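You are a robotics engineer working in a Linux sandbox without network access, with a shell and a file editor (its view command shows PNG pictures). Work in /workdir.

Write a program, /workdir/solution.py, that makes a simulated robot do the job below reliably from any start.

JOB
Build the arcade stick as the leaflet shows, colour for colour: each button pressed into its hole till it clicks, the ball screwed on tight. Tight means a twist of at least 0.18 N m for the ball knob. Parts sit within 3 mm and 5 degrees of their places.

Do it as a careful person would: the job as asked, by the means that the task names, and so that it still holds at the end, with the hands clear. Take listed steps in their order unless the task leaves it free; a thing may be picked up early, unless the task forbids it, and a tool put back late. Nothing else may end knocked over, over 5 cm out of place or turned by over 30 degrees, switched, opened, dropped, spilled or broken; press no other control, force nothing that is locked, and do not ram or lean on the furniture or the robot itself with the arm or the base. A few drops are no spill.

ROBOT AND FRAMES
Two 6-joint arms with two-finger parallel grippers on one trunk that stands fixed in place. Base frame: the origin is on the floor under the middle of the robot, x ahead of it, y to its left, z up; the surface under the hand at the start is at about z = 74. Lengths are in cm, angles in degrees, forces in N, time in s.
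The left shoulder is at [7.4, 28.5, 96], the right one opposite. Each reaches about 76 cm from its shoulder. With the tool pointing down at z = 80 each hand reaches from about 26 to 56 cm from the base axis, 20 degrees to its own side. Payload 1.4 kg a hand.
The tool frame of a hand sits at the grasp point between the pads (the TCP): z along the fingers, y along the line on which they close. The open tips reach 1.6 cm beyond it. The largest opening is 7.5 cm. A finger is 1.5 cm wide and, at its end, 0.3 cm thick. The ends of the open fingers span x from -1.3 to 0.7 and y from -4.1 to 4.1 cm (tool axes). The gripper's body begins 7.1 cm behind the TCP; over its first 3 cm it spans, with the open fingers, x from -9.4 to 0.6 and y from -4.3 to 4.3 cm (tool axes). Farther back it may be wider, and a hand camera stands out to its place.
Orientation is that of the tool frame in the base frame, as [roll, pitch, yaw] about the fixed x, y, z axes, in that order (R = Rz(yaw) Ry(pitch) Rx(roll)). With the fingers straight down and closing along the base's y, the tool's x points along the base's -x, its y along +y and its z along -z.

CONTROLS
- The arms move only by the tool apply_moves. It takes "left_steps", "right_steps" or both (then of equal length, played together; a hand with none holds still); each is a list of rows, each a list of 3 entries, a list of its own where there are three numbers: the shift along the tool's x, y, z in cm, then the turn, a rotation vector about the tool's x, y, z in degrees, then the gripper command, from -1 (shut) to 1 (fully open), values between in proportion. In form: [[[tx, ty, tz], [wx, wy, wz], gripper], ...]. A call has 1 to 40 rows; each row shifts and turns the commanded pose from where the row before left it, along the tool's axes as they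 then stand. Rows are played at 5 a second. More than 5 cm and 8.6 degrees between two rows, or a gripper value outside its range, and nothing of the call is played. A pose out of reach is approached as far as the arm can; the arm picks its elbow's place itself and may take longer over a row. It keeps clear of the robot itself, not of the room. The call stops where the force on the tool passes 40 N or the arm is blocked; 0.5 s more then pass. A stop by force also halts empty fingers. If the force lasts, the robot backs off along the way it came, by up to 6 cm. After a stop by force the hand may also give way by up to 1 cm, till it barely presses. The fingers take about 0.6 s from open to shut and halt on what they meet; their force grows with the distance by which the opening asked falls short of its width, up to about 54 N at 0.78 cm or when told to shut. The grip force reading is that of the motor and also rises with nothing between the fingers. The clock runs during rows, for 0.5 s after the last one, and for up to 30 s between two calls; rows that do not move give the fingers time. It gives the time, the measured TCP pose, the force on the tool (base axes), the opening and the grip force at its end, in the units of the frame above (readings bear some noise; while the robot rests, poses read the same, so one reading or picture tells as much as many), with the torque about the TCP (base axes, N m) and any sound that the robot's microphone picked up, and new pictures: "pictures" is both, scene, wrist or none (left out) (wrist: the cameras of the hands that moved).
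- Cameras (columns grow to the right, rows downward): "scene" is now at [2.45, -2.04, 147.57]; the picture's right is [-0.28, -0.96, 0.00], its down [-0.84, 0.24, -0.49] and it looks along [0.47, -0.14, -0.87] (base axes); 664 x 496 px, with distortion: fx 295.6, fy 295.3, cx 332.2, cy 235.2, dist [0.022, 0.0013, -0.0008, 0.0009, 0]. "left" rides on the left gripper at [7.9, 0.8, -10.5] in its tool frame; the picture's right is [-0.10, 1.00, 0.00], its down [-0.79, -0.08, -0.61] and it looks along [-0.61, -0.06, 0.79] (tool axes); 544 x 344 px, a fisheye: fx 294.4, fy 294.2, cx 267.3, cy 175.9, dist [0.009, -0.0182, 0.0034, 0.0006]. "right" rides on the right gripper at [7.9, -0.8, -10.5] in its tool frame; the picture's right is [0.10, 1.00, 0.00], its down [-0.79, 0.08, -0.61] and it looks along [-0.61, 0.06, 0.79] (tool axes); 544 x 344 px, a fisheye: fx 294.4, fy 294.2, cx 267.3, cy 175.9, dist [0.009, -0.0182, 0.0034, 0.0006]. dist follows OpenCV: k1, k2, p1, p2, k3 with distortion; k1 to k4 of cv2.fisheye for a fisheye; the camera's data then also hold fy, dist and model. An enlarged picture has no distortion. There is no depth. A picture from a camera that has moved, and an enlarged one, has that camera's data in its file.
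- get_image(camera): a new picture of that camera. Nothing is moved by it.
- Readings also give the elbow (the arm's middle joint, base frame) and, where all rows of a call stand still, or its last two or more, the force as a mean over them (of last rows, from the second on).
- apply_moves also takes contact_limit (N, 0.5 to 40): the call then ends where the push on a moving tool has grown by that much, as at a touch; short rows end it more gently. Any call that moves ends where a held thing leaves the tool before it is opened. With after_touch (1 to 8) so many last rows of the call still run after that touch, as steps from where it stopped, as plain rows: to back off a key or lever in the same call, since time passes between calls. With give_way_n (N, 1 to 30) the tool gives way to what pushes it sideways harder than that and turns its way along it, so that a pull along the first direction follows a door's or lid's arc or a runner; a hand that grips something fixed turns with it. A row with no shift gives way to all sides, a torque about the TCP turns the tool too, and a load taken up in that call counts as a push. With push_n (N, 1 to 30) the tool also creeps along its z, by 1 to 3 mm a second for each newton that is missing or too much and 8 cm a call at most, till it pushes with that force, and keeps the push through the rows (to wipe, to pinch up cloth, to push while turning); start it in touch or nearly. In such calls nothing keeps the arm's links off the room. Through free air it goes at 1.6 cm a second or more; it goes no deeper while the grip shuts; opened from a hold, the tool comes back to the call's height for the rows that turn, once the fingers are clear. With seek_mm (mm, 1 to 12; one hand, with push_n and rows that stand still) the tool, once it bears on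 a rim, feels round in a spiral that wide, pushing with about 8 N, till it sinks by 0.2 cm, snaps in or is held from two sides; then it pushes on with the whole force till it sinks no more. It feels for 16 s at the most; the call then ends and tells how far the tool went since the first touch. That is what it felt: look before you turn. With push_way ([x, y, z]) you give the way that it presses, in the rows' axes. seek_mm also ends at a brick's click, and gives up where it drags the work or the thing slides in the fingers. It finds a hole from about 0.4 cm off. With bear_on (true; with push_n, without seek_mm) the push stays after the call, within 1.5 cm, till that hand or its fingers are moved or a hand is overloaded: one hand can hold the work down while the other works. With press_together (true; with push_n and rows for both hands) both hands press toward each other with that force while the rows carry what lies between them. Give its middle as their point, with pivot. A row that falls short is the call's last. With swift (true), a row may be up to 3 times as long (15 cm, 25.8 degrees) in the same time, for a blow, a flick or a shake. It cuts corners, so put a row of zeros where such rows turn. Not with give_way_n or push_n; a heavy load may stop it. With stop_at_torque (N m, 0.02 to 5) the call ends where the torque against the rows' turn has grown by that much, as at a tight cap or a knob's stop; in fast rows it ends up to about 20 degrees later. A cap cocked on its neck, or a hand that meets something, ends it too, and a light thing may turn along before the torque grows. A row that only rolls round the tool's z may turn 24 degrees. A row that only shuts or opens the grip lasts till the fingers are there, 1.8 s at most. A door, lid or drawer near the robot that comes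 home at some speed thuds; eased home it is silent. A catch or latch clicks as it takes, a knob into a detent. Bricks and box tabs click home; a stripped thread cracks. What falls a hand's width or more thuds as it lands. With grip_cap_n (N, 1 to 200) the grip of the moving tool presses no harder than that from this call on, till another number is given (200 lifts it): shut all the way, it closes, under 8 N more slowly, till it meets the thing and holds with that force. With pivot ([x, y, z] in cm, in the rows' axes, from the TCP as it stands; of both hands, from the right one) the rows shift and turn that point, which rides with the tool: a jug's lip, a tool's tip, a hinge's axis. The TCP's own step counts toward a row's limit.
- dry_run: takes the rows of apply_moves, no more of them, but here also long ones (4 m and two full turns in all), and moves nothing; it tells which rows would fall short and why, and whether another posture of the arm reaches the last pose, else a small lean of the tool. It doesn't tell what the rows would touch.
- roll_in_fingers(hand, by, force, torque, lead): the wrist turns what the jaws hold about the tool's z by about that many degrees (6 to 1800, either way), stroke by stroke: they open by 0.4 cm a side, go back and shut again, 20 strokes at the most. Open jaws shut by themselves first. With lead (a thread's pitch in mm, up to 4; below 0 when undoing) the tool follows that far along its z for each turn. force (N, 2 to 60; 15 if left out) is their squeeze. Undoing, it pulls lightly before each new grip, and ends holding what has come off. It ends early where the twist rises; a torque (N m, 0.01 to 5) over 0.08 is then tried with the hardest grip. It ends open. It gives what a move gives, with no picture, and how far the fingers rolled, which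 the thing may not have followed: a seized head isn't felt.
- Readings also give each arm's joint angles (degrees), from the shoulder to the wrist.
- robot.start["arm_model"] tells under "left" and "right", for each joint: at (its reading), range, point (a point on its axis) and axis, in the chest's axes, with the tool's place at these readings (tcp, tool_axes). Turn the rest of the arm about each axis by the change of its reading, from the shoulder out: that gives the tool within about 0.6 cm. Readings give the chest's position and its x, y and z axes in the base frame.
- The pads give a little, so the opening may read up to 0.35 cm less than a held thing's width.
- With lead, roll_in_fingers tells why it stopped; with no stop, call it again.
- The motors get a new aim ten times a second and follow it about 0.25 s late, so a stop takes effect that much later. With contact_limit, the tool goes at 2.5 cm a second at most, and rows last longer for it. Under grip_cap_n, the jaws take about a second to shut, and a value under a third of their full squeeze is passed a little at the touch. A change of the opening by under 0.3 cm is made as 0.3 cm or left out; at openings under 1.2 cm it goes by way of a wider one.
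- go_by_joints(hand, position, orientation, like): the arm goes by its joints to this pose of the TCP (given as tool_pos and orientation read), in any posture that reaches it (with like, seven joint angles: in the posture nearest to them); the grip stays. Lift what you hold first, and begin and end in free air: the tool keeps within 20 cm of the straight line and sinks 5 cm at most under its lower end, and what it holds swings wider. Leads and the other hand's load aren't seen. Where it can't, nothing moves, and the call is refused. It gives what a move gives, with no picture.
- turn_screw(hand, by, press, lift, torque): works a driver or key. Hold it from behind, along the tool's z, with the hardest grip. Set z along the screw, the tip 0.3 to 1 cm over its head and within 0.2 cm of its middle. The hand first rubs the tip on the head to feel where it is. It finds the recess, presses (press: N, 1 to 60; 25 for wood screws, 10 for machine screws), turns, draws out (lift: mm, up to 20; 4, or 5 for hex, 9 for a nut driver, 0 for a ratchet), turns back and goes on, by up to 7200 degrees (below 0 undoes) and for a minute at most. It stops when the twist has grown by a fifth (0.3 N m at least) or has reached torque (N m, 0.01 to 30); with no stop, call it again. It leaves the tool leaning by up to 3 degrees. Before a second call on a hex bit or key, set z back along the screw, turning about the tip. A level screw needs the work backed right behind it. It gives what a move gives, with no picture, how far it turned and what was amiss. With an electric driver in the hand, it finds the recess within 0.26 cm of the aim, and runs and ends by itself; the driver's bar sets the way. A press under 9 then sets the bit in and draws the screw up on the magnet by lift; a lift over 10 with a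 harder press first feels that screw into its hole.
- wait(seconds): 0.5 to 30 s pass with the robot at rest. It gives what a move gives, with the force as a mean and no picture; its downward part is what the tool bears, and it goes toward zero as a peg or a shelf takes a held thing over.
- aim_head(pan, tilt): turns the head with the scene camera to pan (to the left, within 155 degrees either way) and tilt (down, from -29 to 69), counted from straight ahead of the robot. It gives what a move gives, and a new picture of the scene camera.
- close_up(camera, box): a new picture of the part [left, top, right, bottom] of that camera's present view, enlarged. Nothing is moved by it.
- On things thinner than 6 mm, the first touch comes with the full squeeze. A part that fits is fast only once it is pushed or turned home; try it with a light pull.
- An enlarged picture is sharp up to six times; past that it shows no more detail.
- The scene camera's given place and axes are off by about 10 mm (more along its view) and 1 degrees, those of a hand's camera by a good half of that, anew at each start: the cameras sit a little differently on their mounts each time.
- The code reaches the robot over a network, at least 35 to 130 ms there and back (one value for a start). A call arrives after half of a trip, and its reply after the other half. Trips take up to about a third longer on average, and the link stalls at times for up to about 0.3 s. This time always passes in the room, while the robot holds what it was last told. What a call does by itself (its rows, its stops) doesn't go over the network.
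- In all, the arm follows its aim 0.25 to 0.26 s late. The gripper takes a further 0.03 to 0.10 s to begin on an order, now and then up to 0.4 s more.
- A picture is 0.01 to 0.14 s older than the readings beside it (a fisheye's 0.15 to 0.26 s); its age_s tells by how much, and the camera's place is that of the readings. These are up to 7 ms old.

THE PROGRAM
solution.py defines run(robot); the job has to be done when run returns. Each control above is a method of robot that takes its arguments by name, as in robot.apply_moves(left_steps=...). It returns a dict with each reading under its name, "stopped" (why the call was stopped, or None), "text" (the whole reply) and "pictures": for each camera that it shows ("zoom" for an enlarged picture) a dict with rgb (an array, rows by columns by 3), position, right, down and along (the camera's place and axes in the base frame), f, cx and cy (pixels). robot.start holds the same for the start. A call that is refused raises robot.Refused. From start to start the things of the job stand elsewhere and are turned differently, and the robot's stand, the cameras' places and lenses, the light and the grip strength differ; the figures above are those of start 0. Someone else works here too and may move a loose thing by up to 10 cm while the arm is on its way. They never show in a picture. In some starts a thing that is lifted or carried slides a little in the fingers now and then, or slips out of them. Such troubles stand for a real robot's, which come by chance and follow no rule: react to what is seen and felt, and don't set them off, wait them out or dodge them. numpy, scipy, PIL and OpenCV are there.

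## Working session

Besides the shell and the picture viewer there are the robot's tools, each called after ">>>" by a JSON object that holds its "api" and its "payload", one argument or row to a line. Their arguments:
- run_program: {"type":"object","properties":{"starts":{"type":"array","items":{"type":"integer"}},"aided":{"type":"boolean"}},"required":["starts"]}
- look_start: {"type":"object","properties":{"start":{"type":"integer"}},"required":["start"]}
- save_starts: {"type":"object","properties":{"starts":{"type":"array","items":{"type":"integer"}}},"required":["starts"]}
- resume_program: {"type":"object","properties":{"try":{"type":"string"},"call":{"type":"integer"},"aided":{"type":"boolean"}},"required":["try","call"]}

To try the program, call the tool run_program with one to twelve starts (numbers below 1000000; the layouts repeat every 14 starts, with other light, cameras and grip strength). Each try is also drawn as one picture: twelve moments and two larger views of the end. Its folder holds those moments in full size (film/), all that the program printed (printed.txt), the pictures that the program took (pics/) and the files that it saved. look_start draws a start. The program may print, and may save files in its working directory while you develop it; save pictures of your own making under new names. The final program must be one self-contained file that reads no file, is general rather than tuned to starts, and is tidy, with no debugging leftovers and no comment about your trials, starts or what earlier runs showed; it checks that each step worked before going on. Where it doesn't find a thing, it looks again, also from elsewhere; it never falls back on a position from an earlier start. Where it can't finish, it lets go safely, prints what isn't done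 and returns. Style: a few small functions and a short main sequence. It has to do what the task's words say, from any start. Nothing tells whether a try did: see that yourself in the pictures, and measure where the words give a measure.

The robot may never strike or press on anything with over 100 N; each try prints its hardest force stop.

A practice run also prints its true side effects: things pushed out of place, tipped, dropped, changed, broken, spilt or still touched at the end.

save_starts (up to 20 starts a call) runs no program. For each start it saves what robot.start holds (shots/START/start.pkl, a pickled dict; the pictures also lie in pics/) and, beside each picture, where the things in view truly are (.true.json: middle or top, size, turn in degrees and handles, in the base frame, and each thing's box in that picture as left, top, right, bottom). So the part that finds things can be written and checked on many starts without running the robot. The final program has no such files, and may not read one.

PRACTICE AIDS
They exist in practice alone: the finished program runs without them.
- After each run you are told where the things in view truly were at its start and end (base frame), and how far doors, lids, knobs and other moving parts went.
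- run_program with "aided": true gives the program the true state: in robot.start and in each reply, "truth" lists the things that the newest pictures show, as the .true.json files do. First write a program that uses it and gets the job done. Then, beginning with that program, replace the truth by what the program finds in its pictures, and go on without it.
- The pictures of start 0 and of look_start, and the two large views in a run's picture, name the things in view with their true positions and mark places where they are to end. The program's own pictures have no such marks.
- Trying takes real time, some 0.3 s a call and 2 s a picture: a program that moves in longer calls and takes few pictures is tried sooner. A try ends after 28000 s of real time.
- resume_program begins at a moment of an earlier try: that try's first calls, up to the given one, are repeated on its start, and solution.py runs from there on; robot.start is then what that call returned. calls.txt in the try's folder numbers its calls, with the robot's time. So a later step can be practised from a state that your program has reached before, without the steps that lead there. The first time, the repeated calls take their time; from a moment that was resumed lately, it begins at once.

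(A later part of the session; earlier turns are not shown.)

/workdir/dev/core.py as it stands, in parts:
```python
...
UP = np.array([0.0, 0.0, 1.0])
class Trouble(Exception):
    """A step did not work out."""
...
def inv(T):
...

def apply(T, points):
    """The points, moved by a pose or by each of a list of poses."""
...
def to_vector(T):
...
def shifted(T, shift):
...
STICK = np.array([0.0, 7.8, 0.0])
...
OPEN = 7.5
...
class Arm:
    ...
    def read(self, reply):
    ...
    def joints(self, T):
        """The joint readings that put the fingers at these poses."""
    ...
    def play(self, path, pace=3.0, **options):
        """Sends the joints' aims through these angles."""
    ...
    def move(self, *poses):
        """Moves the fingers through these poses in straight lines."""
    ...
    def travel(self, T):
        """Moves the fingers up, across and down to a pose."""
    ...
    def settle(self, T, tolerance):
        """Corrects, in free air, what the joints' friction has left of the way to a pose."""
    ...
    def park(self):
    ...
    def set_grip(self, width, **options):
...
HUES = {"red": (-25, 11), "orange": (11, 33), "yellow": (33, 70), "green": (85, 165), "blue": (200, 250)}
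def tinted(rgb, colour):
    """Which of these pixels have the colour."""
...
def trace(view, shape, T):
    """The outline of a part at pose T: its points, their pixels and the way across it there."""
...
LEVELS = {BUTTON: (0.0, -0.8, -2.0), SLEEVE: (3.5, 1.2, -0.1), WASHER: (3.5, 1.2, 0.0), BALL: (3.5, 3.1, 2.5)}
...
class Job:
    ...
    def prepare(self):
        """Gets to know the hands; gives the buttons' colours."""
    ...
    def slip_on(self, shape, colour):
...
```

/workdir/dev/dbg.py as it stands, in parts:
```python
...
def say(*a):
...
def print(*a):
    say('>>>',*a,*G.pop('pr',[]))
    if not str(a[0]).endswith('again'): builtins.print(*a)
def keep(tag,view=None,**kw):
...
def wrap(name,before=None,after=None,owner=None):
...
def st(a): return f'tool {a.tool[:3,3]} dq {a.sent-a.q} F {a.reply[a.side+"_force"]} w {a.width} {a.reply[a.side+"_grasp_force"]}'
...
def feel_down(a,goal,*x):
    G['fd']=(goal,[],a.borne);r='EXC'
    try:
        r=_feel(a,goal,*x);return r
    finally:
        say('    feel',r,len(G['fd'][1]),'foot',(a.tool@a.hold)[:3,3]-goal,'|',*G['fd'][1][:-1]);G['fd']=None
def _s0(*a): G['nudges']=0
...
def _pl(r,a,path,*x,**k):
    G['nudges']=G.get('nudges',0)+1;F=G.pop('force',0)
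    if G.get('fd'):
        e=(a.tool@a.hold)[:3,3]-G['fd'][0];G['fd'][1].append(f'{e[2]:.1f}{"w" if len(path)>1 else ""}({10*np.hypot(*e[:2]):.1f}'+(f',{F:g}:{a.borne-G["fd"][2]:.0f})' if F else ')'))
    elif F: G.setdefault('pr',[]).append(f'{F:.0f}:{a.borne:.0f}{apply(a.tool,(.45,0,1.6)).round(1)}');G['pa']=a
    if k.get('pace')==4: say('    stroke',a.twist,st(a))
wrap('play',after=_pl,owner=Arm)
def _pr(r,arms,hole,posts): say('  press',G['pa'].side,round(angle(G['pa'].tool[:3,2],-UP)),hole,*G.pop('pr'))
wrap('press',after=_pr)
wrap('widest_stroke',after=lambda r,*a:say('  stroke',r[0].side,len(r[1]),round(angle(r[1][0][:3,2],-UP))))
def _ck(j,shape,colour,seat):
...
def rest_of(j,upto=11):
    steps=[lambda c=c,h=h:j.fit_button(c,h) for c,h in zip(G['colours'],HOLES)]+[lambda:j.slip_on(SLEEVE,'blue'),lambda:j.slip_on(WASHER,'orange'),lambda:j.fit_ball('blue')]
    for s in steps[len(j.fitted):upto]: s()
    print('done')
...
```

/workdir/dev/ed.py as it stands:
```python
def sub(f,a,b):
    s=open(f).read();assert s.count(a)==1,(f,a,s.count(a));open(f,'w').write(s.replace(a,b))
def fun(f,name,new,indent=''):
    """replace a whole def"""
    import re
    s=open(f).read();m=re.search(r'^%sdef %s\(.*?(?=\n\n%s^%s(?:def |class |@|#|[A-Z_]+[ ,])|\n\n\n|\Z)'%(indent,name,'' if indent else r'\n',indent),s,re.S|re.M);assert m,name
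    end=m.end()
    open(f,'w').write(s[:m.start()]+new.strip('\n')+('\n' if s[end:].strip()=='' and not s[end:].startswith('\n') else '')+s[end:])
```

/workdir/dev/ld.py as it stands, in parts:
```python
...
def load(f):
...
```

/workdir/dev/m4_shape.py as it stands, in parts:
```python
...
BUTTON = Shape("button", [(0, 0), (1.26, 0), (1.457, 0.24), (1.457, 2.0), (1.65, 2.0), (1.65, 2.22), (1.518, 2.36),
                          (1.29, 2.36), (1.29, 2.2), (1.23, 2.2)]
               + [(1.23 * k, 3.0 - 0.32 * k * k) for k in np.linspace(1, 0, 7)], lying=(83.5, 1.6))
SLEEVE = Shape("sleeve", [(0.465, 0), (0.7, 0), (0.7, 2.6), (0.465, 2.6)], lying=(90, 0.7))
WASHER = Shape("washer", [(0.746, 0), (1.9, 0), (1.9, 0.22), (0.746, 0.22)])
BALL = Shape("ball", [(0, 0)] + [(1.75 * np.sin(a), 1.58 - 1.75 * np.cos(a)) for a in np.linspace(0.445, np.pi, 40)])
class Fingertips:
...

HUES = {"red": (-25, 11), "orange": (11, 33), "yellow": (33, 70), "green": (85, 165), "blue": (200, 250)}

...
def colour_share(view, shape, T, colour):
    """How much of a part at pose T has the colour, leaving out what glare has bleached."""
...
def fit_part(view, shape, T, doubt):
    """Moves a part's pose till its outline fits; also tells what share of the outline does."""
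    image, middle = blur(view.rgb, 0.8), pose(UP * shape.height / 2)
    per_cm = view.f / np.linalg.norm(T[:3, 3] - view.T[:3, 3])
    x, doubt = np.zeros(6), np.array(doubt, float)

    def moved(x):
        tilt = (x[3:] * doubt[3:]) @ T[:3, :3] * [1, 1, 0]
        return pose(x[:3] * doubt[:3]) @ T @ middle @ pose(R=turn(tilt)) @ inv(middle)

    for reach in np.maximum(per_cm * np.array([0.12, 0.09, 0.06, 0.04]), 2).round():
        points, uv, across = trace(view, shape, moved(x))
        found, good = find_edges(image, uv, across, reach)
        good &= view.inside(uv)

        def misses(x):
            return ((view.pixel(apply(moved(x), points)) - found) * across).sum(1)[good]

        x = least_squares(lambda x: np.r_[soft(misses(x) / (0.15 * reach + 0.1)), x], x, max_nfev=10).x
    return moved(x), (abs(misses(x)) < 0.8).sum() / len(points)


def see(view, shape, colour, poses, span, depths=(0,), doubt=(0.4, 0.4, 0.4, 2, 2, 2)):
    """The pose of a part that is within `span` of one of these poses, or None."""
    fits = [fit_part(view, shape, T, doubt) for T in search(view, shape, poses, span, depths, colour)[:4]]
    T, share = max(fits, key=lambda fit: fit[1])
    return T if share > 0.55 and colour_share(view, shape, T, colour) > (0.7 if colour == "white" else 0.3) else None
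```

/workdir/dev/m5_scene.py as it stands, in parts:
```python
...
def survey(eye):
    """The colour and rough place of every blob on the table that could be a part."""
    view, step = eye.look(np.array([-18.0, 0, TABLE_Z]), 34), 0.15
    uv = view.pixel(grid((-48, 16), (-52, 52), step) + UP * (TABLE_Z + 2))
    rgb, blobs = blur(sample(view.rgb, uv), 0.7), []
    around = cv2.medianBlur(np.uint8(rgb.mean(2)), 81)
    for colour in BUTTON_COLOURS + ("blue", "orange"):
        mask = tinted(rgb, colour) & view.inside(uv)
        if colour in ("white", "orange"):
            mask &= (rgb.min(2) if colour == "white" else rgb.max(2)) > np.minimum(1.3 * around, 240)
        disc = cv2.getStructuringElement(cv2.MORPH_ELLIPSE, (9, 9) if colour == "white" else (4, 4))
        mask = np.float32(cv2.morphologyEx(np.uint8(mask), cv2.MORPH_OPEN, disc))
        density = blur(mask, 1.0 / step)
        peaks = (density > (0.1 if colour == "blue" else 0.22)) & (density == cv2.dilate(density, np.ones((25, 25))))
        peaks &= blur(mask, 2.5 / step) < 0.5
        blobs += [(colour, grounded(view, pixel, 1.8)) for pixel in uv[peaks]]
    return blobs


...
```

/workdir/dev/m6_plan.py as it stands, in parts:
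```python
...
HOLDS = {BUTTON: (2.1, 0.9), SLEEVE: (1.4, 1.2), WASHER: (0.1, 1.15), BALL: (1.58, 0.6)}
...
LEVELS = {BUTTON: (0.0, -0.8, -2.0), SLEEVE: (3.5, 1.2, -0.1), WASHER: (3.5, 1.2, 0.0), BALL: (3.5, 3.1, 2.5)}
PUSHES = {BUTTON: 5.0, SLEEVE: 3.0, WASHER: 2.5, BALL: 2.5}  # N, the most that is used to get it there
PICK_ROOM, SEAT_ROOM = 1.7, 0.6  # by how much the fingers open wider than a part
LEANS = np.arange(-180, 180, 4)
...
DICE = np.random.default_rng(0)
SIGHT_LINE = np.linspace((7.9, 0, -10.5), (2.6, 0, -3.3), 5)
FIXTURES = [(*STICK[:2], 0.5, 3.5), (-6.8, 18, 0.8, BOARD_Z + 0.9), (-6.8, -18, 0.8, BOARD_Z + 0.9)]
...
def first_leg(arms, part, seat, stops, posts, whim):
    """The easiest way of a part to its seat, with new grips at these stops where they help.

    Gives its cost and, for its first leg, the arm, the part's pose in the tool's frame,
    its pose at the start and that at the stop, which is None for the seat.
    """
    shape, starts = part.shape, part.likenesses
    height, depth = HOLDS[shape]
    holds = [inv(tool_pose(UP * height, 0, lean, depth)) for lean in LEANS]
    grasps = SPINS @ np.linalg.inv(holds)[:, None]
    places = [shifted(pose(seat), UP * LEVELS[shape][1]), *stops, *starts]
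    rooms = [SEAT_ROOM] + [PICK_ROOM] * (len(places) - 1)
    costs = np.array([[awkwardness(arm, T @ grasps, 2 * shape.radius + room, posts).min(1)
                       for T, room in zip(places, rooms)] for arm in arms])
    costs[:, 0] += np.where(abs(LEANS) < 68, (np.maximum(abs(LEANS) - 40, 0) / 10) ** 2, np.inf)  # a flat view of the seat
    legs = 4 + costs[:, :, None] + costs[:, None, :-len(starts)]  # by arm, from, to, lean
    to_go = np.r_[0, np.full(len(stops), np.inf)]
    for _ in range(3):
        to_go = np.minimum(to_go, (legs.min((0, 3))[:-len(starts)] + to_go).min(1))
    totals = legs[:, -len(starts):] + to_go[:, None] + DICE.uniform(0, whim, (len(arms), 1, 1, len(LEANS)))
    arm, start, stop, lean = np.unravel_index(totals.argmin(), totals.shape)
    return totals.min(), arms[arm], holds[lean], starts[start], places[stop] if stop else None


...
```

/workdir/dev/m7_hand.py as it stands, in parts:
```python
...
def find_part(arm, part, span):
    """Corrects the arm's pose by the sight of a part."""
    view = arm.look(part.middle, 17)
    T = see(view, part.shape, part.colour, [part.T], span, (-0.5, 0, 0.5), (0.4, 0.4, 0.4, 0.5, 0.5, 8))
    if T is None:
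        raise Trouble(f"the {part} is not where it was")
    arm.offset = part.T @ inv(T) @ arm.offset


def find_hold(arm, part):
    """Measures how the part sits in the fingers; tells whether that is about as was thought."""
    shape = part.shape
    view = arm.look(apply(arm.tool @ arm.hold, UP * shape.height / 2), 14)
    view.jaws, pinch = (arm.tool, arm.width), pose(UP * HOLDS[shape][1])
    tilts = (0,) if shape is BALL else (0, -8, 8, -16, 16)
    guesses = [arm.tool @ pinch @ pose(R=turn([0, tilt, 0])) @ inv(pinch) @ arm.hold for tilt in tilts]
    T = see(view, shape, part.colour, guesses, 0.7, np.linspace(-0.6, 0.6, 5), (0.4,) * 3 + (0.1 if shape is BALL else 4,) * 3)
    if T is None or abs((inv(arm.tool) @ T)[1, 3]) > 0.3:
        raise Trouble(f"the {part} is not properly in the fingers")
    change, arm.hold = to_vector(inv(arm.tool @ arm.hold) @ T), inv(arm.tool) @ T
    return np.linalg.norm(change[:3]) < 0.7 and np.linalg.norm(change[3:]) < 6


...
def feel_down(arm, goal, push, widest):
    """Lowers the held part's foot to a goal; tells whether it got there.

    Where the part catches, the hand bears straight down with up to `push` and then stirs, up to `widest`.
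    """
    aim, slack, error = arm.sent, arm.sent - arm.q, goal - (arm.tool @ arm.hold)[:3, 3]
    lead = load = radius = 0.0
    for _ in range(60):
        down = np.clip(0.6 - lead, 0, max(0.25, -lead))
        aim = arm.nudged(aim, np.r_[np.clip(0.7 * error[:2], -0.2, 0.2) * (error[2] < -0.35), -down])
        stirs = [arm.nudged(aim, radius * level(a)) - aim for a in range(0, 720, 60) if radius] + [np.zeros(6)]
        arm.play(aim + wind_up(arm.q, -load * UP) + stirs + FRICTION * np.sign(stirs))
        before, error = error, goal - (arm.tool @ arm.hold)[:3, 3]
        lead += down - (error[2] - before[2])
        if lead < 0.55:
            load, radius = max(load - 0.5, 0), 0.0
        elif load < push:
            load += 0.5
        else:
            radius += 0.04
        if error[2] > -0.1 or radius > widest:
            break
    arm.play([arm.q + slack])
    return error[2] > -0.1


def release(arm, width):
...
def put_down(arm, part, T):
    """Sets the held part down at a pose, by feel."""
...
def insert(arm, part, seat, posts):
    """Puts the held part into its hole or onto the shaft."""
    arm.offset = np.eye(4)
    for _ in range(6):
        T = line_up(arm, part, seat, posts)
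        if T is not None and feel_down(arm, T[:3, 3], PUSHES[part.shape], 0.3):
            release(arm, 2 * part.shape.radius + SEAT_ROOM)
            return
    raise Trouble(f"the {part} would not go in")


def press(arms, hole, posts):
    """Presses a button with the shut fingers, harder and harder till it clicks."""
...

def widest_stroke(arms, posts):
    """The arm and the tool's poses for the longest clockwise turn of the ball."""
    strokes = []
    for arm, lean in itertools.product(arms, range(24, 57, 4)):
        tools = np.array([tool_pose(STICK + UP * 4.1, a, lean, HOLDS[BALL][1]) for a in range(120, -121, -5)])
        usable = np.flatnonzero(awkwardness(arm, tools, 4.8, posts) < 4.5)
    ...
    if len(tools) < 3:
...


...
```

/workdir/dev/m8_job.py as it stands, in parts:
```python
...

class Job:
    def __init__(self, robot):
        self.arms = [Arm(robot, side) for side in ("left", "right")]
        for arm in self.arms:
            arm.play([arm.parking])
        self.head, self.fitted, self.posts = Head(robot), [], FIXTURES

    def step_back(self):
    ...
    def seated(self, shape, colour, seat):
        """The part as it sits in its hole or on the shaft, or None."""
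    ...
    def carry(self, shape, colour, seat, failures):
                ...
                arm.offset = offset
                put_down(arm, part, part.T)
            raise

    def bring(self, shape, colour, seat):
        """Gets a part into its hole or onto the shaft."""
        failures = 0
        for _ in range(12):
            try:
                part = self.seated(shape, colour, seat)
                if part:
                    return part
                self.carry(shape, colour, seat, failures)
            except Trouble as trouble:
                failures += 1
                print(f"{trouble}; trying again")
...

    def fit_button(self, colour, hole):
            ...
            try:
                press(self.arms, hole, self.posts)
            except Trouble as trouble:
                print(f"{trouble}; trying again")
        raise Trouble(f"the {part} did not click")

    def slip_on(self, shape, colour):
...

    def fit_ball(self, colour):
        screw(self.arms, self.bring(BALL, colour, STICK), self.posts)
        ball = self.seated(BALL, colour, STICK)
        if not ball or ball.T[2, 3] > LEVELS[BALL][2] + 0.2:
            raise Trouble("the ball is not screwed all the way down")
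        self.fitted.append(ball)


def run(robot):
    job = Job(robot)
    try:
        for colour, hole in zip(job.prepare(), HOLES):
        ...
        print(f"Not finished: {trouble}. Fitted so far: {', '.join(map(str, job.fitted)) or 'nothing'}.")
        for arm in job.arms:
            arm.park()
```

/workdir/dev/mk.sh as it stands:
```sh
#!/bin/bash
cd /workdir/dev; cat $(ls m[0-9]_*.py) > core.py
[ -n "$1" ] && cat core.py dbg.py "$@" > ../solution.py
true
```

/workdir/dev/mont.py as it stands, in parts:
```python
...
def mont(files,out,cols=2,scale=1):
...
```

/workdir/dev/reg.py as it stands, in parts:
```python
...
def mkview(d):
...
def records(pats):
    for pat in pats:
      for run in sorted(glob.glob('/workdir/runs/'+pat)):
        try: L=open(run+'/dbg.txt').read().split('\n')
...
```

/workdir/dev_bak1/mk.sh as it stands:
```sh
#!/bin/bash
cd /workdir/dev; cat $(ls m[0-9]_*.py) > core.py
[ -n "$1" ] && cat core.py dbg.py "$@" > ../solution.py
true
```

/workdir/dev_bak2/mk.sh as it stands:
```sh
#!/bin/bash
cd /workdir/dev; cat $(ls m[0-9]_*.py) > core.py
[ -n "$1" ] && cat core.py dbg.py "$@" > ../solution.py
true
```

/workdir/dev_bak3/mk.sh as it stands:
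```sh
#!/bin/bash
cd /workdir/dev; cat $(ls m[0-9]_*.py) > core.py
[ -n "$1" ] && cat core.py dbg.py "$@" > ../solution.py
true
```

```bash
cd /workdir/dev; cat > reg2.py <<'E'
import pickle,numpy as np,cv2,collections
import core
from core import *
R=pickle.load(open('/tmp/reg.pkl','rb'))
core.HUES.update(red=(-25,14),orange=(3,45),yellow=(30,70))
G=collections.defaultdict(list)
for r in R:
    err=np.linalg.norm(r['m']-r['true']);lim=0.5 if r['who'] in('seated',) else 1.0
    r['pos']=err<lim
    rgb=r['rgb'];right=tinted(rgb,r['colour']);r['c1']=right.mean();r['c2']=(right|(rgb.min(1)>140)).mean()
    G[(r['who'],r['shape'],r['pos'])].append(r)
for k in sorted(G):
    L=G[k];q=lambda v:np.percentile(v,[0,3,10,50] if k[2] else [50,90,97,100]).round(2)
    print(k,len(L),'sh',q([r['sh'][0] for r in L]),q([r['sh'][1] for r in L]),q([r['sh'][2] for r in L]),'c2',q([r['c2'] for r in L]),'per',int(np.median([r['per'] for r in L])))
print()
for r in R:
    if r['pos'] and (r['sh'][2]<.62 or r['c2']<.6): print('POS',r['f'][14:],r['colour'],r['shape'],np.round(r['sh'],2),round(r['c2'],2),(r['m']-r['true']).round(2),r['ttilt'])
for r in R:
    if not r['pos'] and r['sh'][2]>.45: print('NEG',r['f'][14:],r['colour'],r['shape'],np.round(r['sh'],2),round(r['c2'],2),(r['m']-r['true']).round(2),r['ttilt'])
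E
python3 reg2.py
```

```text
('find_hold', 'ball', np.True_) 13 sh [0.72 0.73 0.77 0.84] [0.83 0.83 0.84 0.95] [0.94 0.95 0.96 0.99] c2 [0.74 0.75 0.78 0.88] per 74
('find_hold', 'button', np.True_) 76 sh [0.48 0.63 0.66 0.73] [0.59 0.74 0.77 0.83] [0.64 0.79 0.82 0.89] c2 [0.67 0.7  0.81 0.98] per 72
('find_hold', 'sleeve', np.True_) 19 sh [0.77 0.79 0.84 0.93] [0.89 0.89 0.9  0.95] [0.91 0.92 0.93 0.97] c2 [0.74 0.76 0.78 0.86] per 71
('find_hold', 'washer', np.False_) 1 sh [0.55 0.55 0.55 0.55] [0.75 0.75 0.75 0.75] [0.78 0.78 0.78 0.78] c2 [0.45 0.45 0.45 0.45] per 91
('find_hold', 'washer', np.True_) 63 sh [0.21 0.36 0.55 0.94] [0.29 0.49 0.61 0.98] [0.33 0.57 0.67 0.99] c2 [0.47 0.49 0.71 0.94] per 73
('find_part', 'ball', np.True_) 66 sh [0.31 0.43 0.73 0.8 ] [0.45 0.51 0.81 0.88] [0.54 0.73 0.89 0.96] c2 [0.66 0.67 0.72 0.84] per 60
('find_part', 'button', np.False_) 2 sh [0.11 0.12 0.13 0.13] [0.12 0.14 0.15 0.15] [0.18 0.21 0.21 0.21] c2 [0.39 0.69 0.74 0.76] per 44
('find_part', 'button', np.True_) 106 sh [0.18 0.57 0.7  0.81] [0.22 0.62 0.76 0.86] [0.35 0.68 0.82 0.9 ] c2 [0.61 0.71 0.79 0.95] per 50
('find_part', 'sleeve', np.True_) 20 sh [0.66 0.7  0.78 0.9 ] [0.75 0.8  0.87 0.93] [0.85 0.88 0.92 0.97] c2 [0.64 0.69 0.75 0.86] per 51
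('find_part', 'washer', np.False_) 3 sh [0.44 0.88 0.96 0.99] [0.49 0.89 0.96 0.99] [0.58 0.91 0.97 0.99] c2 [0.95 0.99 1.   1.  ] per 54
('find_part', 'washer', np.True_) 88 sh [0.45 0.5  0.59 0.88] [0.5  0.55 0.61 0.93] [0.52 0.62 0.66 0.95] c2 [0.28 0.31 0.57 0.9 ] per 52
('inspect', 'ball', np.False_) 3 sh [0.22 0.26 0.26 0.27] [0.22 0.26 0.26 0.27] [0.22 0.26 0.26 0.27] c2 [0.79 0.85 0.86 0.86] per 22
('inspect', 'ball', np.True_) 7 sh [0.79 0.79 0.79 0.82] [0.79 0.79 0.79 0.82] [0.79 0.79 0.79 0.82] c2 [0.93 0.93 0.94 0.96] per 23
('inspect', 'button', np.False_) 64 sh [0.33 0.45 0.48 0.64] [0.33 0.45 0.48 0.64] [0.33 0.45 0.48 0.64] c2 [0.87 1.   1.   1.  ] per 24
('inspect', 'button', np.True_) 135 sh [0.63 0.64 0.65 0.78] [0.63 0.64 0.65 0.78] [0.63 0.64 0.65 0.78] c2 [0.5  0.83 0.86 0.99] per 25
('inspect', 'sleeve', np.False_) 11 sh [0.36 0.44 0.49 0.51] [0.36 0.44 0.49 0.51] [0.36 0.44 0.49 0.51] c2 [0.97 0.99 1.   1.  ] per 22
('inspect', 'sleeve', np.True_) 10 sh [0.83 0.84 0.86 0.93] [0.83 0.84 0.86 0.93] [0.83 0.84 0.87 0.93] c2 [0.75 0.78 0.86 0.93] per 24
('inspect', 'washer', np.False_) 34 sh [0.26 0.49 0.68 0.88] [0.26 0.49 0.68 0.88] [0.26 0.49 0.68 0.88] c2 [0.27 0.62 0.8  0.98] per 15
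('inspect', 'washer', np.True_) 43 sh [0.61 0.62 0.62 0.72] [0.61 0.62 0.62 0.72] [0.61 0.62 0.62 0.72] c2 [0.76 0.76 0.76 0.95] per 22
('seated', 'ball', np.False_) 7 sh [0.2  0.23 0.23 0.23] [0.2  0.23 0.23 0.23] [0.2  0.23 0.23 0.23] c2 [0.19 0.26 0.28 0.28] per 19
('seated', 'ball', np.True_) 11 sh [0.74 0.75 0.76 0.84] [0.74 0.75 0.76 0.84] [0.74 0.75 0.76 0.84] c2 [0.97 0.97 0.97 0.98] per 19
('seated', 'button', np.False_) 79 sh [0.41 0.43 0.45 0.47] [0.41 0.43 0.45 0.47] [0.41 0.43 0.45 0.47] c2 [0.25 0.35 0.37 0.99] per 18
('seated', 'button', np.True_) 86 sh [0.37 0.39 0.43 0.77] [0.37 0.39 0.43 0.77] [0.37 0.39 0.43 0.77] c2 [0.8  0.86 0.93 0.99] per 18
('seated', 'sleeve', np.False_) 10 sh [0.31 0.38 0.4  0.4 ] [0.31 0.38 0.4  0.4 ] [0.31 0.38 0.4  0.4 ] c2 [0.24 0.3  0.33 0.34] per 19
('seated', 'sleeve', np.True_) 9 sh [0.81 0.81 0.83 0.87] [0.81 0.81 0.83 0.87] [0.81 0.81 0.83 0.87] c2 [0.74 0.75 0.76 0.8 ] per 19
('seated', 'washer', np.False_) 63 sh [0.25 0.27 0.28 0.3 ] [0.25 0.27 0.28 0.3 ] [0.25 0.27 0.28 0.3 ] c2 [0.01 0.04 0.05 0.06] per 19
('seated', 'washer', np.True_) 7 sh [0.62 0.62 0.63 0.66] [0.62 0.62 0.63 0.66] [0.62 0.62 0.63 0.66] c2 [0.72 0.72 0.72 0.75] per 19

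POS 022_start8/k009_seated.pkl red button [0.56 0.56 0.56] 0.96 [0.1  0.07 0.17] 8
POS 025_start0/k058_find_part.pkl green button [0.18 0.22 0.35] 0.78 [-0.53  0.21  0.66] 0
POS 025_start0/k119_find_hold.pkl orange washer [0.36 0.5  0.57] 0.71 [0.09 0.1  0.59] 31
POS 025_start0/k130_find_part.pkl blue ball [0.37 0.45 0.54] 0.95 [-0.37 -0.21  0.12] 0
POS 025_start4/k095_seated.pkl yellow button [0.37 0.37 0.37] 0.99 [0.2  0.04 0.17] 15
POS 025_start4/k103_seated.pkl yellow button [0.43 0.43 0.43] 0.97 [ 0.22  0.1  -0.06] 15
POS 025_start4/k107_seated.pkl yellow button [0.4 0.4 0.4] 0.98 [0.2  0.04 0.14] 15
POS 025_start4/k111_seated.pkl yellow button [0.41 0.41 0.41] 1.0 [ 0.22  0.1  -0.03] 15
POS 025_start4/k115_seated.pkl yellow button [0.41 0.41 0.41] 1.0 [ 0.2   0.   -0.27] 15
POS 025_start4/k119_seated.pkl yellow button [0.43 0.43 0.43] 0.98 [ 0.22  0.1  -0.05] 15
POS 025_start4/k124_seated.pkl yellow button [0.37 0.37 0.37] 0.99 [0.22 0.11 0.06] 15
POS 025_start4/k129_seated.pkl yellow button [0.42 0.42 0.42] 0.98 [ 0.23  0.11 -0.04] 15
POS 025_start4/k133_seated.pkl yellow button [0.43 0.43 0.43] 0.98 [ 0.21  0.04 -0.19] 15
POS 025_start4/k138_seated.pkl yellow button [0.38 0.38 0.38] 0.98 [0.2  0.07 0.18] 15
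POS 027_start15/k018_seated.pkl white button [0.61 0.61 0.61] 1.0 [-0.01 -0.03  0.27] 0
POS 027_start16/k022_seated.pkl white button [0.58 0.58 0.58] 1.0 [0.06 0.07 0.23] 0
POS 027_start16/k046_find_part.pkl orange washer [0.97 0.99 0.99] 0.5 [-0.2  -0.02 -0.03] 0
POS 027_start16/k054_find_part.pkl orange washer [0.88 0.93 0.95] 0.31 [-0.18 -0.01 -0.03] 0
POS 027_start16/k062_find_part.pkl orange washer [0.94 0.97 0.99] 0.31 [-0.17  0.    0.  ] 0
POS 027_start16/k066_find_part.pkl orange washer [1. 1. 1.] 0.57 [-0.22  0.05 -0.01] 0
POS 027_start16/k076_find_hold.pkl orange washer [0.35 0.49 0.57] 0.84 [ 0.78 -0.5  -0.04] 7
POS 027_start16/k080_find_part.pkl orange washer [1. 1. 1.] 0.56 [-0.16  0.01  0.01] 0
POS 027_start17/k074_find_part.pkl blue ball [0.44 0.5  0.57] 0.89 [ 0.18 -0.04  0.03] 0
POS 027_start18/k057_find_part.pkl orange washer [0.5  0.54 0.6 ] 0.63 [ 0.11  0.01 -0.01] 0
POS 027_start18/k069_find_part.pkl orange washer [0.48 0.5  0.52] 0.58 [-0.04  0.03  0.02] 0
POS 027_start18/k080_find_part.pkl orange washer [0.52 0.55 0.58] 0.55 [0.06 0.01 0.02] 0
POS 027_start20/k048_find_hold.pkl orange washer [0.56 0.61 0.68] 0.49 [-0.05 -0.02  0.07] 11
POS 027_start20/k056_inspect.pkl orange washer [0.62 0.62 0.62] 0.76 [-0.07 -0.04  0.2 ] 0
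POS 027_start20/k058_find_part.pkl orange washer [0.73 0.74 0.75] 0.3 [0.03 0.   0.  ] 0
POS 027_start20/k064_inspect.pkl orange washer [0.61 0.61 0.61] 0.76 [-0.08 -0.04  0.2 ] 0
POS 027_start20/k068_find_hold.pkl orange washer [0.21 0.29 0.33] 0.89 [ 0.22 -0.25 -0.3 ] 3
POS 027_start20/k074_inspect.pkl orange washer [0.62 0.62 0.62] 0.78 [-0.15 -0.03  0.24] 0
POS 027_start20/k076_find_part.pkl orange washer [0.63 0.68 0.7 ] 0.3 [-0.03  0.03  0.03] 0
POS 027_start20/k080_find_part.pkl orange washer [0.67 0.71 0.71] 0.28 [-0.02  0.03  0.02] 0
POS 027_start20/k086_find_hold.pkl orange washer [0.7  0.75 0.83] 0.47 [-0.32  0.42  0.07] 4
POS 027_start22/k021_find_part.pkl white button [0.42 0.45 0.48] 0.61 [0.05 0.06 0.02] 0
POS 027_start22/k029_find_part.pkl white button [0.36 0.44 0.54] 0.84 [-0.54  0.22 -0.2 ] 0
POS 027_start22/k070_find_hold.pkl orange washer [0.74 0.86 0.93] 0.57 [-0.36  0.18 -0.12] 1
POS 027_start23/k028_seated.pkl white button [0.61 0.61 0.61] 1.0 [-0.11  0.07  0.25] 0
POS 027_start26/k004_inspect.pkl white button [0.81 0.81 0.81] 0.51 [-0.21  0.08  0.55] 0
POS 027_start26/k005_inspect.pkl white button [0.81 0.81 0.81] 0.5 [-0.2   0.07  0.53] 0
POS 027_start26/k094_find_hold.pkl orange washer [0.43 0.54 0.61] 0.48 [ 0.33 -0.17 -0.56] 5
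NEG 025_start4/k096_inspect.pkl yellow button [0.46 0.46 0.46] 0.88 [-0.95  0.12  1.11] 15
NEG 025_start4/k099_seated.pkl yellow button [0.47 0.47 0.47] 0.99 [ 0.18  0.03 -0.48] 15
NEG 025_start4/k100_inspect.pkl yellow button [0.45 0.45 0.45] 0.92 [-0.85  0.17  1.53] 15
NEG 025_start4/k104_inspect.pkl yellow button [0.45 0.45 0.45] 0.96 [-1.07  0.36  1.8 ] 15
NEG 025_start4/k116_inspect.pkl yellow button [0.46 0.46 0.46] 0.86 [-0.99  0.09  1.14] 15
NEG 025_start4/k130_inspect.pkl yellow button [0.46 0.46 0.46] 0.94 [-0.95  0.26  1.63] 15
NEG 027_start16/k005_inspect.pkl white button [0.64 0.64 0.64] 1.0 [-0.61 -0.34  0.8 ] 0
NEG 027_start16/k015_inspect.pkl white button [0.64 0.64 0.64] 1.0 [-0.61 -0.34  0.8 ] 0
NEG 027_start18/k001_seated.pkl white button [0.47 0.47 0.47] 0.31 [15.18 12.55  3.25] 0
NEG 027_start20/k088_find_hold.pkl orange washer [0.55 0.75 0.78] 0.45 [-2.61  1.63 -0.07] 1
NEG 027_start23/k034_inspect.pkl blue sleeve [0.51 0.51 0.51] 0.75 [ 17.79 -17.9    0.75] 0
NEG 027_start26/k035_inspect.pkl orange washer [0.88 0.88 0.88] 0.98 [-1.18 -1.05  0.11] 0
NEG 027_start26/k037_find_part.pkl orange washer [0.99 0.99 0.99] 0.95 [-1.13 -0.82  0.  ] 0
NEG 027_start26/k061_inspect.pkl orange washer [0.47 0.47 0.47] 0.59 [-2.08 -2.86  0.15] 0
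NEG 027_start26/k072_inspect.pkl orange washer [0.49 0.49 0.49] 0.56 [-1.93 -2.58  0.11] 0
NEG 027_start26/k076_inspect.pkl orange washer [0.62 0.62 0.62] 0.79 [-1.39 -2.11  0.4 ] 0
NEG 027_start26/k082_inspect.pkl orange washer [0.67 0.67 0.67] 0.8 [-1.36 -2.06  0.39] 0
NEG 027_start26/k084_find_part.pkl orange washer [0.44 0.49 0.58] 0.92 [-0.71 -1.43  0.46] 0
```

```bash
cd /workdir/dev; cat > ov2.py <<'E'
import sys,pickle,cv2,numpy as np
from reg import *
from mont import mont
ims=[]
for f in sys.argv[4:]:
    d=pickle.load(open(glob.glob('/workdir/runs/'+f+'*')[0],'rb'));v=mkview(d);im=np.ascontiguousarray(d['rgb'][:,:,::-1])
    if 'P' in d:
        _,uv,_=trace(v,globals()[d['shape'].upper()],d['P'])
        for p in uv[::2]: cv2.circle(im,tuple(np.int32(p*16)),12,(255,0,255),-1,cv2.LINE_AA,4)
    if im.shape[0]==544: im=np.ascontiguousarray(im[::-1,::-1])
    cv2.putText(im,f,(3,20),0,0.6,(0,255,255),2);ims.append(im)
mont(ims,sys.argv[1],int(sys.argv[2]),float(sys.argv[3]))
E
python3 ov2.py /tmp/a.png 4 0.75 027_start26/k004 027_start16/k005 027_start22/k021 027_start22/k029 025_start0/k058 025_start0/k130 027_start26/k035 027_start26/k076; grep -E 'k(4|5|6|35|37) ' ../runs/027_start26/dbg.txt | cut -c1-200
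```

```text
    k4 inspect white button none 0.81 0.48 [-16.61 -23.22  -3.15] d [-1.09  0.33  0.45] tilt 0.0 (array([-16.4, -23.3,  -3.7]), 0, 157.0)
    k5 inspect white button none 0.81 0.47 [-16.6  -23.23  -3.17] d [-1.23  0.33  0.43] tilt 0.1 (array([-16.4, -23.3,  -3.7]), 0, 157.0)
    k6 find_part white button OK 0.79 1.00 [-26.83  10.71  -4.5 ] d [-0.22  0.11  0.  ] tilt 0.3 (array([-26.6,  10.6,  -4.6]), 0, 86.0)
    k35 inspect orange washer OK 0.88 0.97 [-7.98 22.95 -4.09] d [0.62 1.25 0.9 ] tilt 0.6 (array([-6.8, 24. , -4.2]), 0, -90.0)
    k37 find_part orange washer OK 0.99 0.47 [-7.93 23.18 -4.2 ] d [-0.05  0.04 -0.01] tilt 0.7 (array([-6.8, 24. , -4.2]), 0, -90.0)
```

View /tmp/a.png

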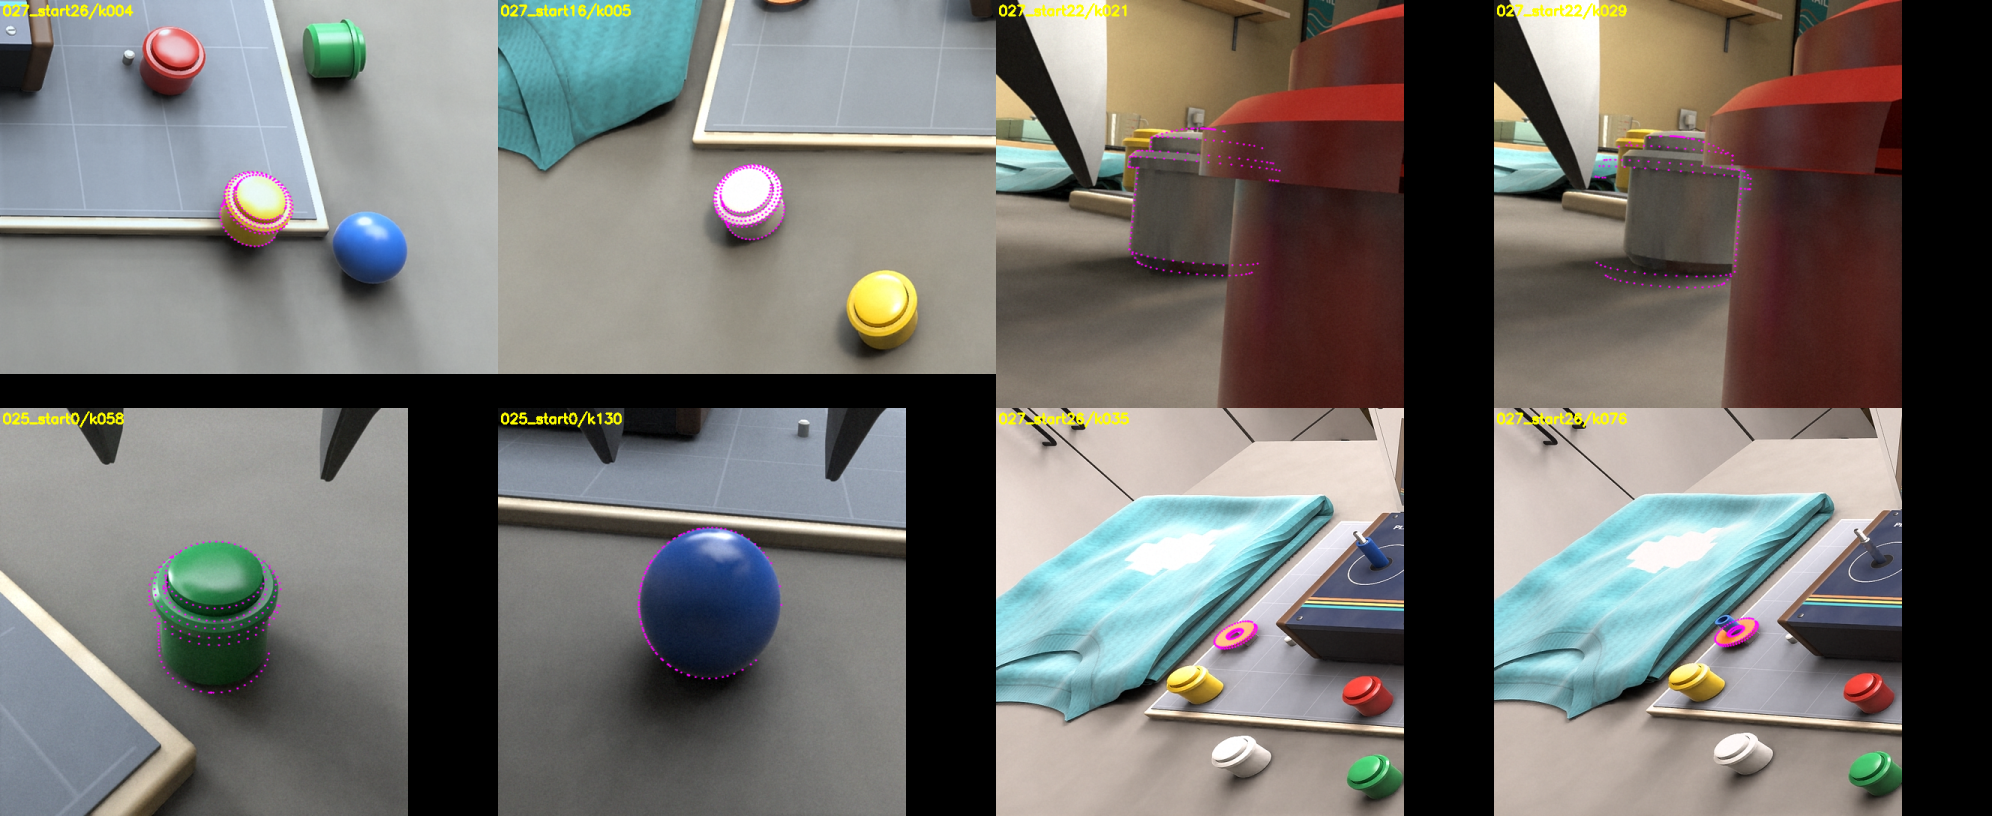

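```bash
cd /workdir/dev; rm -rf ../dev_bak4; cp -r . ../dev_bak4; cat > /tmp/e.py <<'E'
import sys;sys.path.insert(0,'/workdir/dev')
from ed import *
sub('m4_shape.py','"orange": (11, 33)','"orange": (3, 45)')
sub('m4_shape.py','(abs(misses(x)) < 0.8).sum() / len(points)','(abs(misses(x)) < max(0.8, 0.03 * per_cm)).sum() / len(points)')
sub('m4_shape.py','''    return T if share > 0.55 and colour_share(view, shape, T, colour) > (0.7 if colour == "white" else 0.3) else None''',
'''    coloured = colour_share(view, shape, T, colour) > (0.7 if colour == "white" else 0.3)
    return T if share > (0.55 if coloured else 1 if shape is BUTTON else 0.8) else None''')
sub('m5_scene.py','''        disc = cv2.getStructuringElement(cv2.MORPH_ELLIPSE, (9, 9) if colour == "white" else (4, 4))
''','''        disc = cv2.getStructuringElement(cv2.MORPH_ELLIPSE, {"white": (9, 9), "orange": (4, 10)}.get(colour, (4, 4)))
''')
sub('m6_plan.py','SIGHT_LINE = np.linspace((7.9, 0, -10.5), (2.6, 0, -3.3), 5)','SIGHT_LINE = np.vstack([np.linspace((7.9, 0.8 * y, -10.5), (2.6, 1.2 * y, -3.3), 5) for y in (-1, 1)])')
sub('m6_plan.py','''    costs[:, 0] += np.where(abs(LEANS) < 68, (np.maximum(abs(LEANS) - 40, 0) / 10) ** 2, np.inf)  # a flat view of the seat
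''','''    flatness = np.maximum(abs(LEANS) - 28, 0) / 7 if shape is WASHER else np.maximum(abs(LEANS) - 40, 0) / 10
    costs[:, 0] += np.where(flatness < 2.7, flatness ** 2, np.inf)  # the more it leans, the less the camera sees
''')
sub('m6_plan.py','''PUSHES =''','''SHORTFALLS = {BUTTON: 0.15, SLEEVE: 0.7, WASHER: 0.8, BALL: 0.2}  # how much higher it may be let go if it sticks
PUSHES =''')
sub('m7_hand.py','span, (-0.5, 0, 0.5), (0.4','span, np.linspace(-span, span, 7) * 0.8, (0.4')
sub('m7_hand.py','''    if T is None or abs((inv(arm.tool) @ T)[1, 3]) > 0.3:
        raise Trouble(f"the {part} is not properly in the fingers")
    change, arm.hold = to_vector(inv(arm.tool @ arm.hold) @ T), inv(arm.tool) @ T
''','''    if T is None or (abs(apply(inv(arm.tool) @ T, pinch[:3, 3]) - UP * HOLDS[shape][1]) > (1.3, 0.3, 1.3)).any():
        raise Trouble(f"the {part} is not properly in the fingers")
    change, arm.hold = to_vector(inv(arm.tool @ arm.hold) @ T), inv(arm.tool) @ T
''')
E
grep -n "pinch" m7_hand.py
```

```text
62:    view.jaws, pinch = (arm.tool, arm.width), pose(UP * HOLDS[shape][1])
64:    guesses = [arm.tool @ pinch @ pose(R=turn([0, tilt, 0])) @ inv(pinch) @ arm.hold for tilt in tilts]
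```

```bash
cd /workdir/dev; sed -i 's/(abs(apply(inv(arm.tool) @ T, pinch\[:3, 3\]) - UP \* HOLDS\[shape\]\[1\]) > (1.3, 0.3, 1.3)).any()/(abs(apply(inv(arm.tool @ pinch) @ T, UP * HOLDS[shape][0])) > (1.0, 0.3, 1.0)).any()/' /tmp/e.py; cat >> /tmp/e.py <<'E'
sub('m7_hand.py','''Lowers the held part's foot to a goal; tells whether it got there.''','''Lowers the held part's foot to a goal; tells by how much it fell short.''')
sub('m7_hand.py','''    return error[2] > -0.1
''','''    return -error[2]
''')
sub('m7_hand.py','''feel_down(arm, T[:3, 3], PUSHES[part.shape], 0.3):''','''feel_down(arm, T[:3, 3], PUSHES[part.shape], 0.3) < SHORTFALLS[part.shape]:''')
fun('m7_hand.py','screw','''
def twist(arm, tools):
    """Grips the ball, turns it through these poses and lets go; gives the torque that it took at the end."""
    slack = arm.sent - arm.q
    try:
        arm.set_grip(0, grip_cap_n=BALL_GRIP)
        if abs(arm.width - 3.3) > 0.3:
            raise Trouble("the fingers missed the ball")
        arm.play(arm.joints(shifted(tools, -0.5 * UP)) + slack, pace=4)
        loaded = arm.twist
    finally:
        arm.set_grip(4.8)
    return loaded - arm.twist


def screw(arms, ball, posts):
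    """Turns the ball, stroke by stroke, till it resists and the pads slip on it."""
    arm, tools = widest_stroke(arms, posts)
    tools = shifted(tools, ball.T[:3, 3] + UP * (HOLDS[BALL][0] - 4.1) - STICK)
    arm.set_grip(4.8)
    arm.travel(shifted(tools[0], 3 * UP))
    find_part(arm, ball, 1.2)
    arm.move(tools[0])
    torques = [0]
    for stroke in range(9 * 72 // (len(tools) - 1)):
        arm.settle(tools[0], 0.25)
        if stroke % 4 == 0:
            find_part(arm, ball, 0.5)
            arm.settle(tools[0], 0.25)
        torques.append(twist(arm, tools[1:]))
        if min(torques[-2:]) > TIGHT:
            return
        arm.move(*tools[::-1])
    raise Trouble("the ball did not get tight")
''')
sub('m7_hand.py','''def widest_stroke(''','''BALL_GRIP, TIGHT = 25, 0.2  # N and N m; the pads slip on the ball before the thread can come to harm


def widest_stroke(''')
s=open('m8_job.py').read()
s=s.replace('''class Job:
''','''def attempt(step, *arguments):
    """Tells whether a step worked."""
    try:
        step(*arguments)
    except Trouble as trouble:
        print(f"Setback: {trouble}.")
        return False
    return True


class Job:
''')
open('m8_job.py','w').write(s)
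fun('m8_job.py','bring','''
    def bring(self, shape, colour, seat):
        """Gets a part into its hole or onto the shaft."""
        failures = 0
        for _ in range(14):
            part = self.seated(shape, colour, seat)
            if part:
                return part
            failures += not attempt(self.carry, shape, colour, seat, failures)
        raise Trouble(f"the {colour} {shape.name} could not be fitted")
''','    ')
sub('m8_job.py','''            try:
                press(self.arms, hole, self.posts)
            except Trouble as trouble:
                print(f"{trouble}; trying again")
''','''            attempt(press, self.arms, hole, self.posts)
''')
fun('m8_job.py','fit_ball','''
    def fit_ball(self, colour):
        tight = False
        for _ in range(8):
            ball = self.bring(BALL, colour, STICK)
            if tight and ball.T[2, 3] < LEVELS[BALL][2] + 0.25:
                self.fitted.append(ball)
                return
            tight = attempt(screw, self.arms, ball, self.posts)
        raise Trouble("the ball could not be screwed tight")
''','    ')
sub('m8_job.py','''        for arm in self.arms:
            arm.park()
        view = self.head''','''        for arm in self.arms:
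            if not any(attempt(arm.park) for _ in range(3)):
                raise Trouble(f"the {arm.side} arm is stuck")
        view = self.head''')
sub('m8_job.py','''                put_down(arm, part, part.T)
            raise''','''                if not attempt(put_down, arm, part, part.T):
                    release(arm, OPEN)
            raise''')
sub('m8_job.py','''        for arm in job.arms:
            arm.park()''','''        for arm in job.arms:
            attempt(arm.park)''')
sub('dbg.py',"if not str(a[0]).endswith('again')","if not str(a[0]).startswith('Setback')")
sub('dbg.py',"say('    feel',r,len","say('    feel',r if r=='EXC' else round(r,2),len")
sub('dbg.py',"    if k.get('pace')==4: say('    stroke',a.twist,st(a))\n","    if k.get('pace')==4: G['sk']=f'{a.twist} {st(a)}'\n")
sub('dbg.py',"wrap('widest_stroke'","wrap('twist',after=lambda r,a,t:say(f'    stroke {r:.2f}',G['sk']))\nwrap('widest_stroke'")
E
python3 /tmp/e.py && ./mk.sh && python3 -c "import core" && tail -75 m8_job.py
```

```text
        view, (_, deep, home) = self.step_back(), LEVELS[shape]
        poses = [pose(seat + UP * z) for z in np.arange(home, deep + 0.3, 0.1)]
        T = see(view, shape, colour, poses, 0, doubt=(0.03, 0.03, 0.3, 1, 1, 1))
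        return None if T is None else Part(shape, colour, T)

    def carry(self, shape, colour, seat, failures):
        """Carries a part to its seat, or a stage nearer. If that fails, it puts the part back."""
        parts = self.find(shape, colour)
        arm, hold, T, stop, part = plan(self.arms, parts, seat, self.posts, whim=2 * max(failures - 1, 0))
        part, posts = Part(shape, colour, T), apart_from(part, self.posts)
        pick(arm, part, hold, posts)
        offset = arm.offset
        try:
            if stop is None:
                insert(arm, part, seat, posts)
            else:
                put_down(arm, part, best_spin(arm, stop, arm.hold, 2 * shape.radius + PICK_ROOM, posts))
        except Trouble:
            if arm.width > shape.radius:
                arm.offset = offset
                if not attempt(put_down, arm, part, part.T):
                    release(arm, OPEN)
            raise

    def bring(self, shape, colour, seat):
        """Gets a part into its hole or onto the shaft."""
        failures = 0
        for _ in range(14):
            part = self.seated(shape, colour, seat)
            if part:
                return part
            failures += not attempt(self.carry, shape, colour, seat, failures)
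        raise Trouble(f"the {colour} {shape.name} could not be fitted")

    def fit_button(self, colour, hole):
        for arm in self.arms:
            arm.sounds = ""
        for _ in range(4):
            part = self.bring(BUTTON, colour, hole)
            if any("snap" in arm.sounds for arm in self.arms):
                self.fitted.append(part)
                return
            attempt(press, self.arms, hole, self.posts)
        raise Trouble(f"the {part} did not click")

    def slip_on(self, shape, colour):
        part = self.bring(shape, colour, STICK)
        if part.T[2, 3] > LEVELS[shape][2] + 0.25:
            raise Trouble(f"the {part} did not go all the way down")
        self.fitted.append(part)

    def fit_ball(self, colour):
        tight = False
        for _ in range(8):
            ball = self.bring(BALL, colour, STICK)
            if tight and ball.T[2, 3] < LEVELS[BALL][2] + 0.25:
                self.fitted.append(ball)
                return
            tight = attempt(screw, self.arms, ball, self.posts)
        raise Trouble("the ball could not be screwed tight")


def run(robot):
    job = Job(robot)
    try:
        for colour, hole in zip(job.prepare(), HOLES):
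            job.fit_button(colour, hole)
        job.slip_on(SLEEVE, "blue")
        job.slip_on(WASHER, "orange")
        job.fit_ball("blue")
        print("The arcade stick is built.")
    except Trouble as trouble:
        print(f"Not finished: {trouble}. Fitted so far: {', '.join(map(str, job.fitted)) or 'nothing'}.")
        for arm in job.arms:
            attempt(arm.park)
```

```bash
cd /workdir/dev; cat > e20.py <<'E'
def main(robot):
    global BALL_GRIP
    j=Job(robot);c=j.prepare()
    j.slip_on(SLEEVE,'blue');j.slip_on(WASHER,'orange');j.fit_ball('blue');say('done')
    ball=j.fitted[-1];arm,tools=widest_stroke(j.arms,j.posts)
    tools=shifted(tools,ball.T[:3,3]+UP*(HOLDS[BALL][0]-4.1)-STICK)
    arm.set_grip(4.8);arm.travel(shifted(tools[0],3*UP));find_part(arm,ball,1.2);arm.move(tools[0])
    for g in (25,32,32,40,40,48,48,60,60):
        arm.settle(tools[0],.25);find_part(arm,ball,.5);arm.settle(tools[0],.25)
        BALL_GRIP=g;arm.sounds=''
        say('GRIP',g,[(t['name'],t['yaw'],t['centre']) for t in G['last'] if 'case' in t['name'] or 'ball' in t['name']])
        try: twist(arm,tools[1:])
        except Trouble as t: say(t)
        say('   heard',arm.sounds)
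        arm.move(*tools[::-1])
    find_part(arm,ball,.5);say('END',[(t['name'],t['yaw'],t['centre']) for t in G['last'] if 'case' in t['name'] or 'ball' in t['name']])
    arm.park()
E
./mk.sh e20.py; cd ..; python3 -c "import solution"
```

```text
(no output)
```

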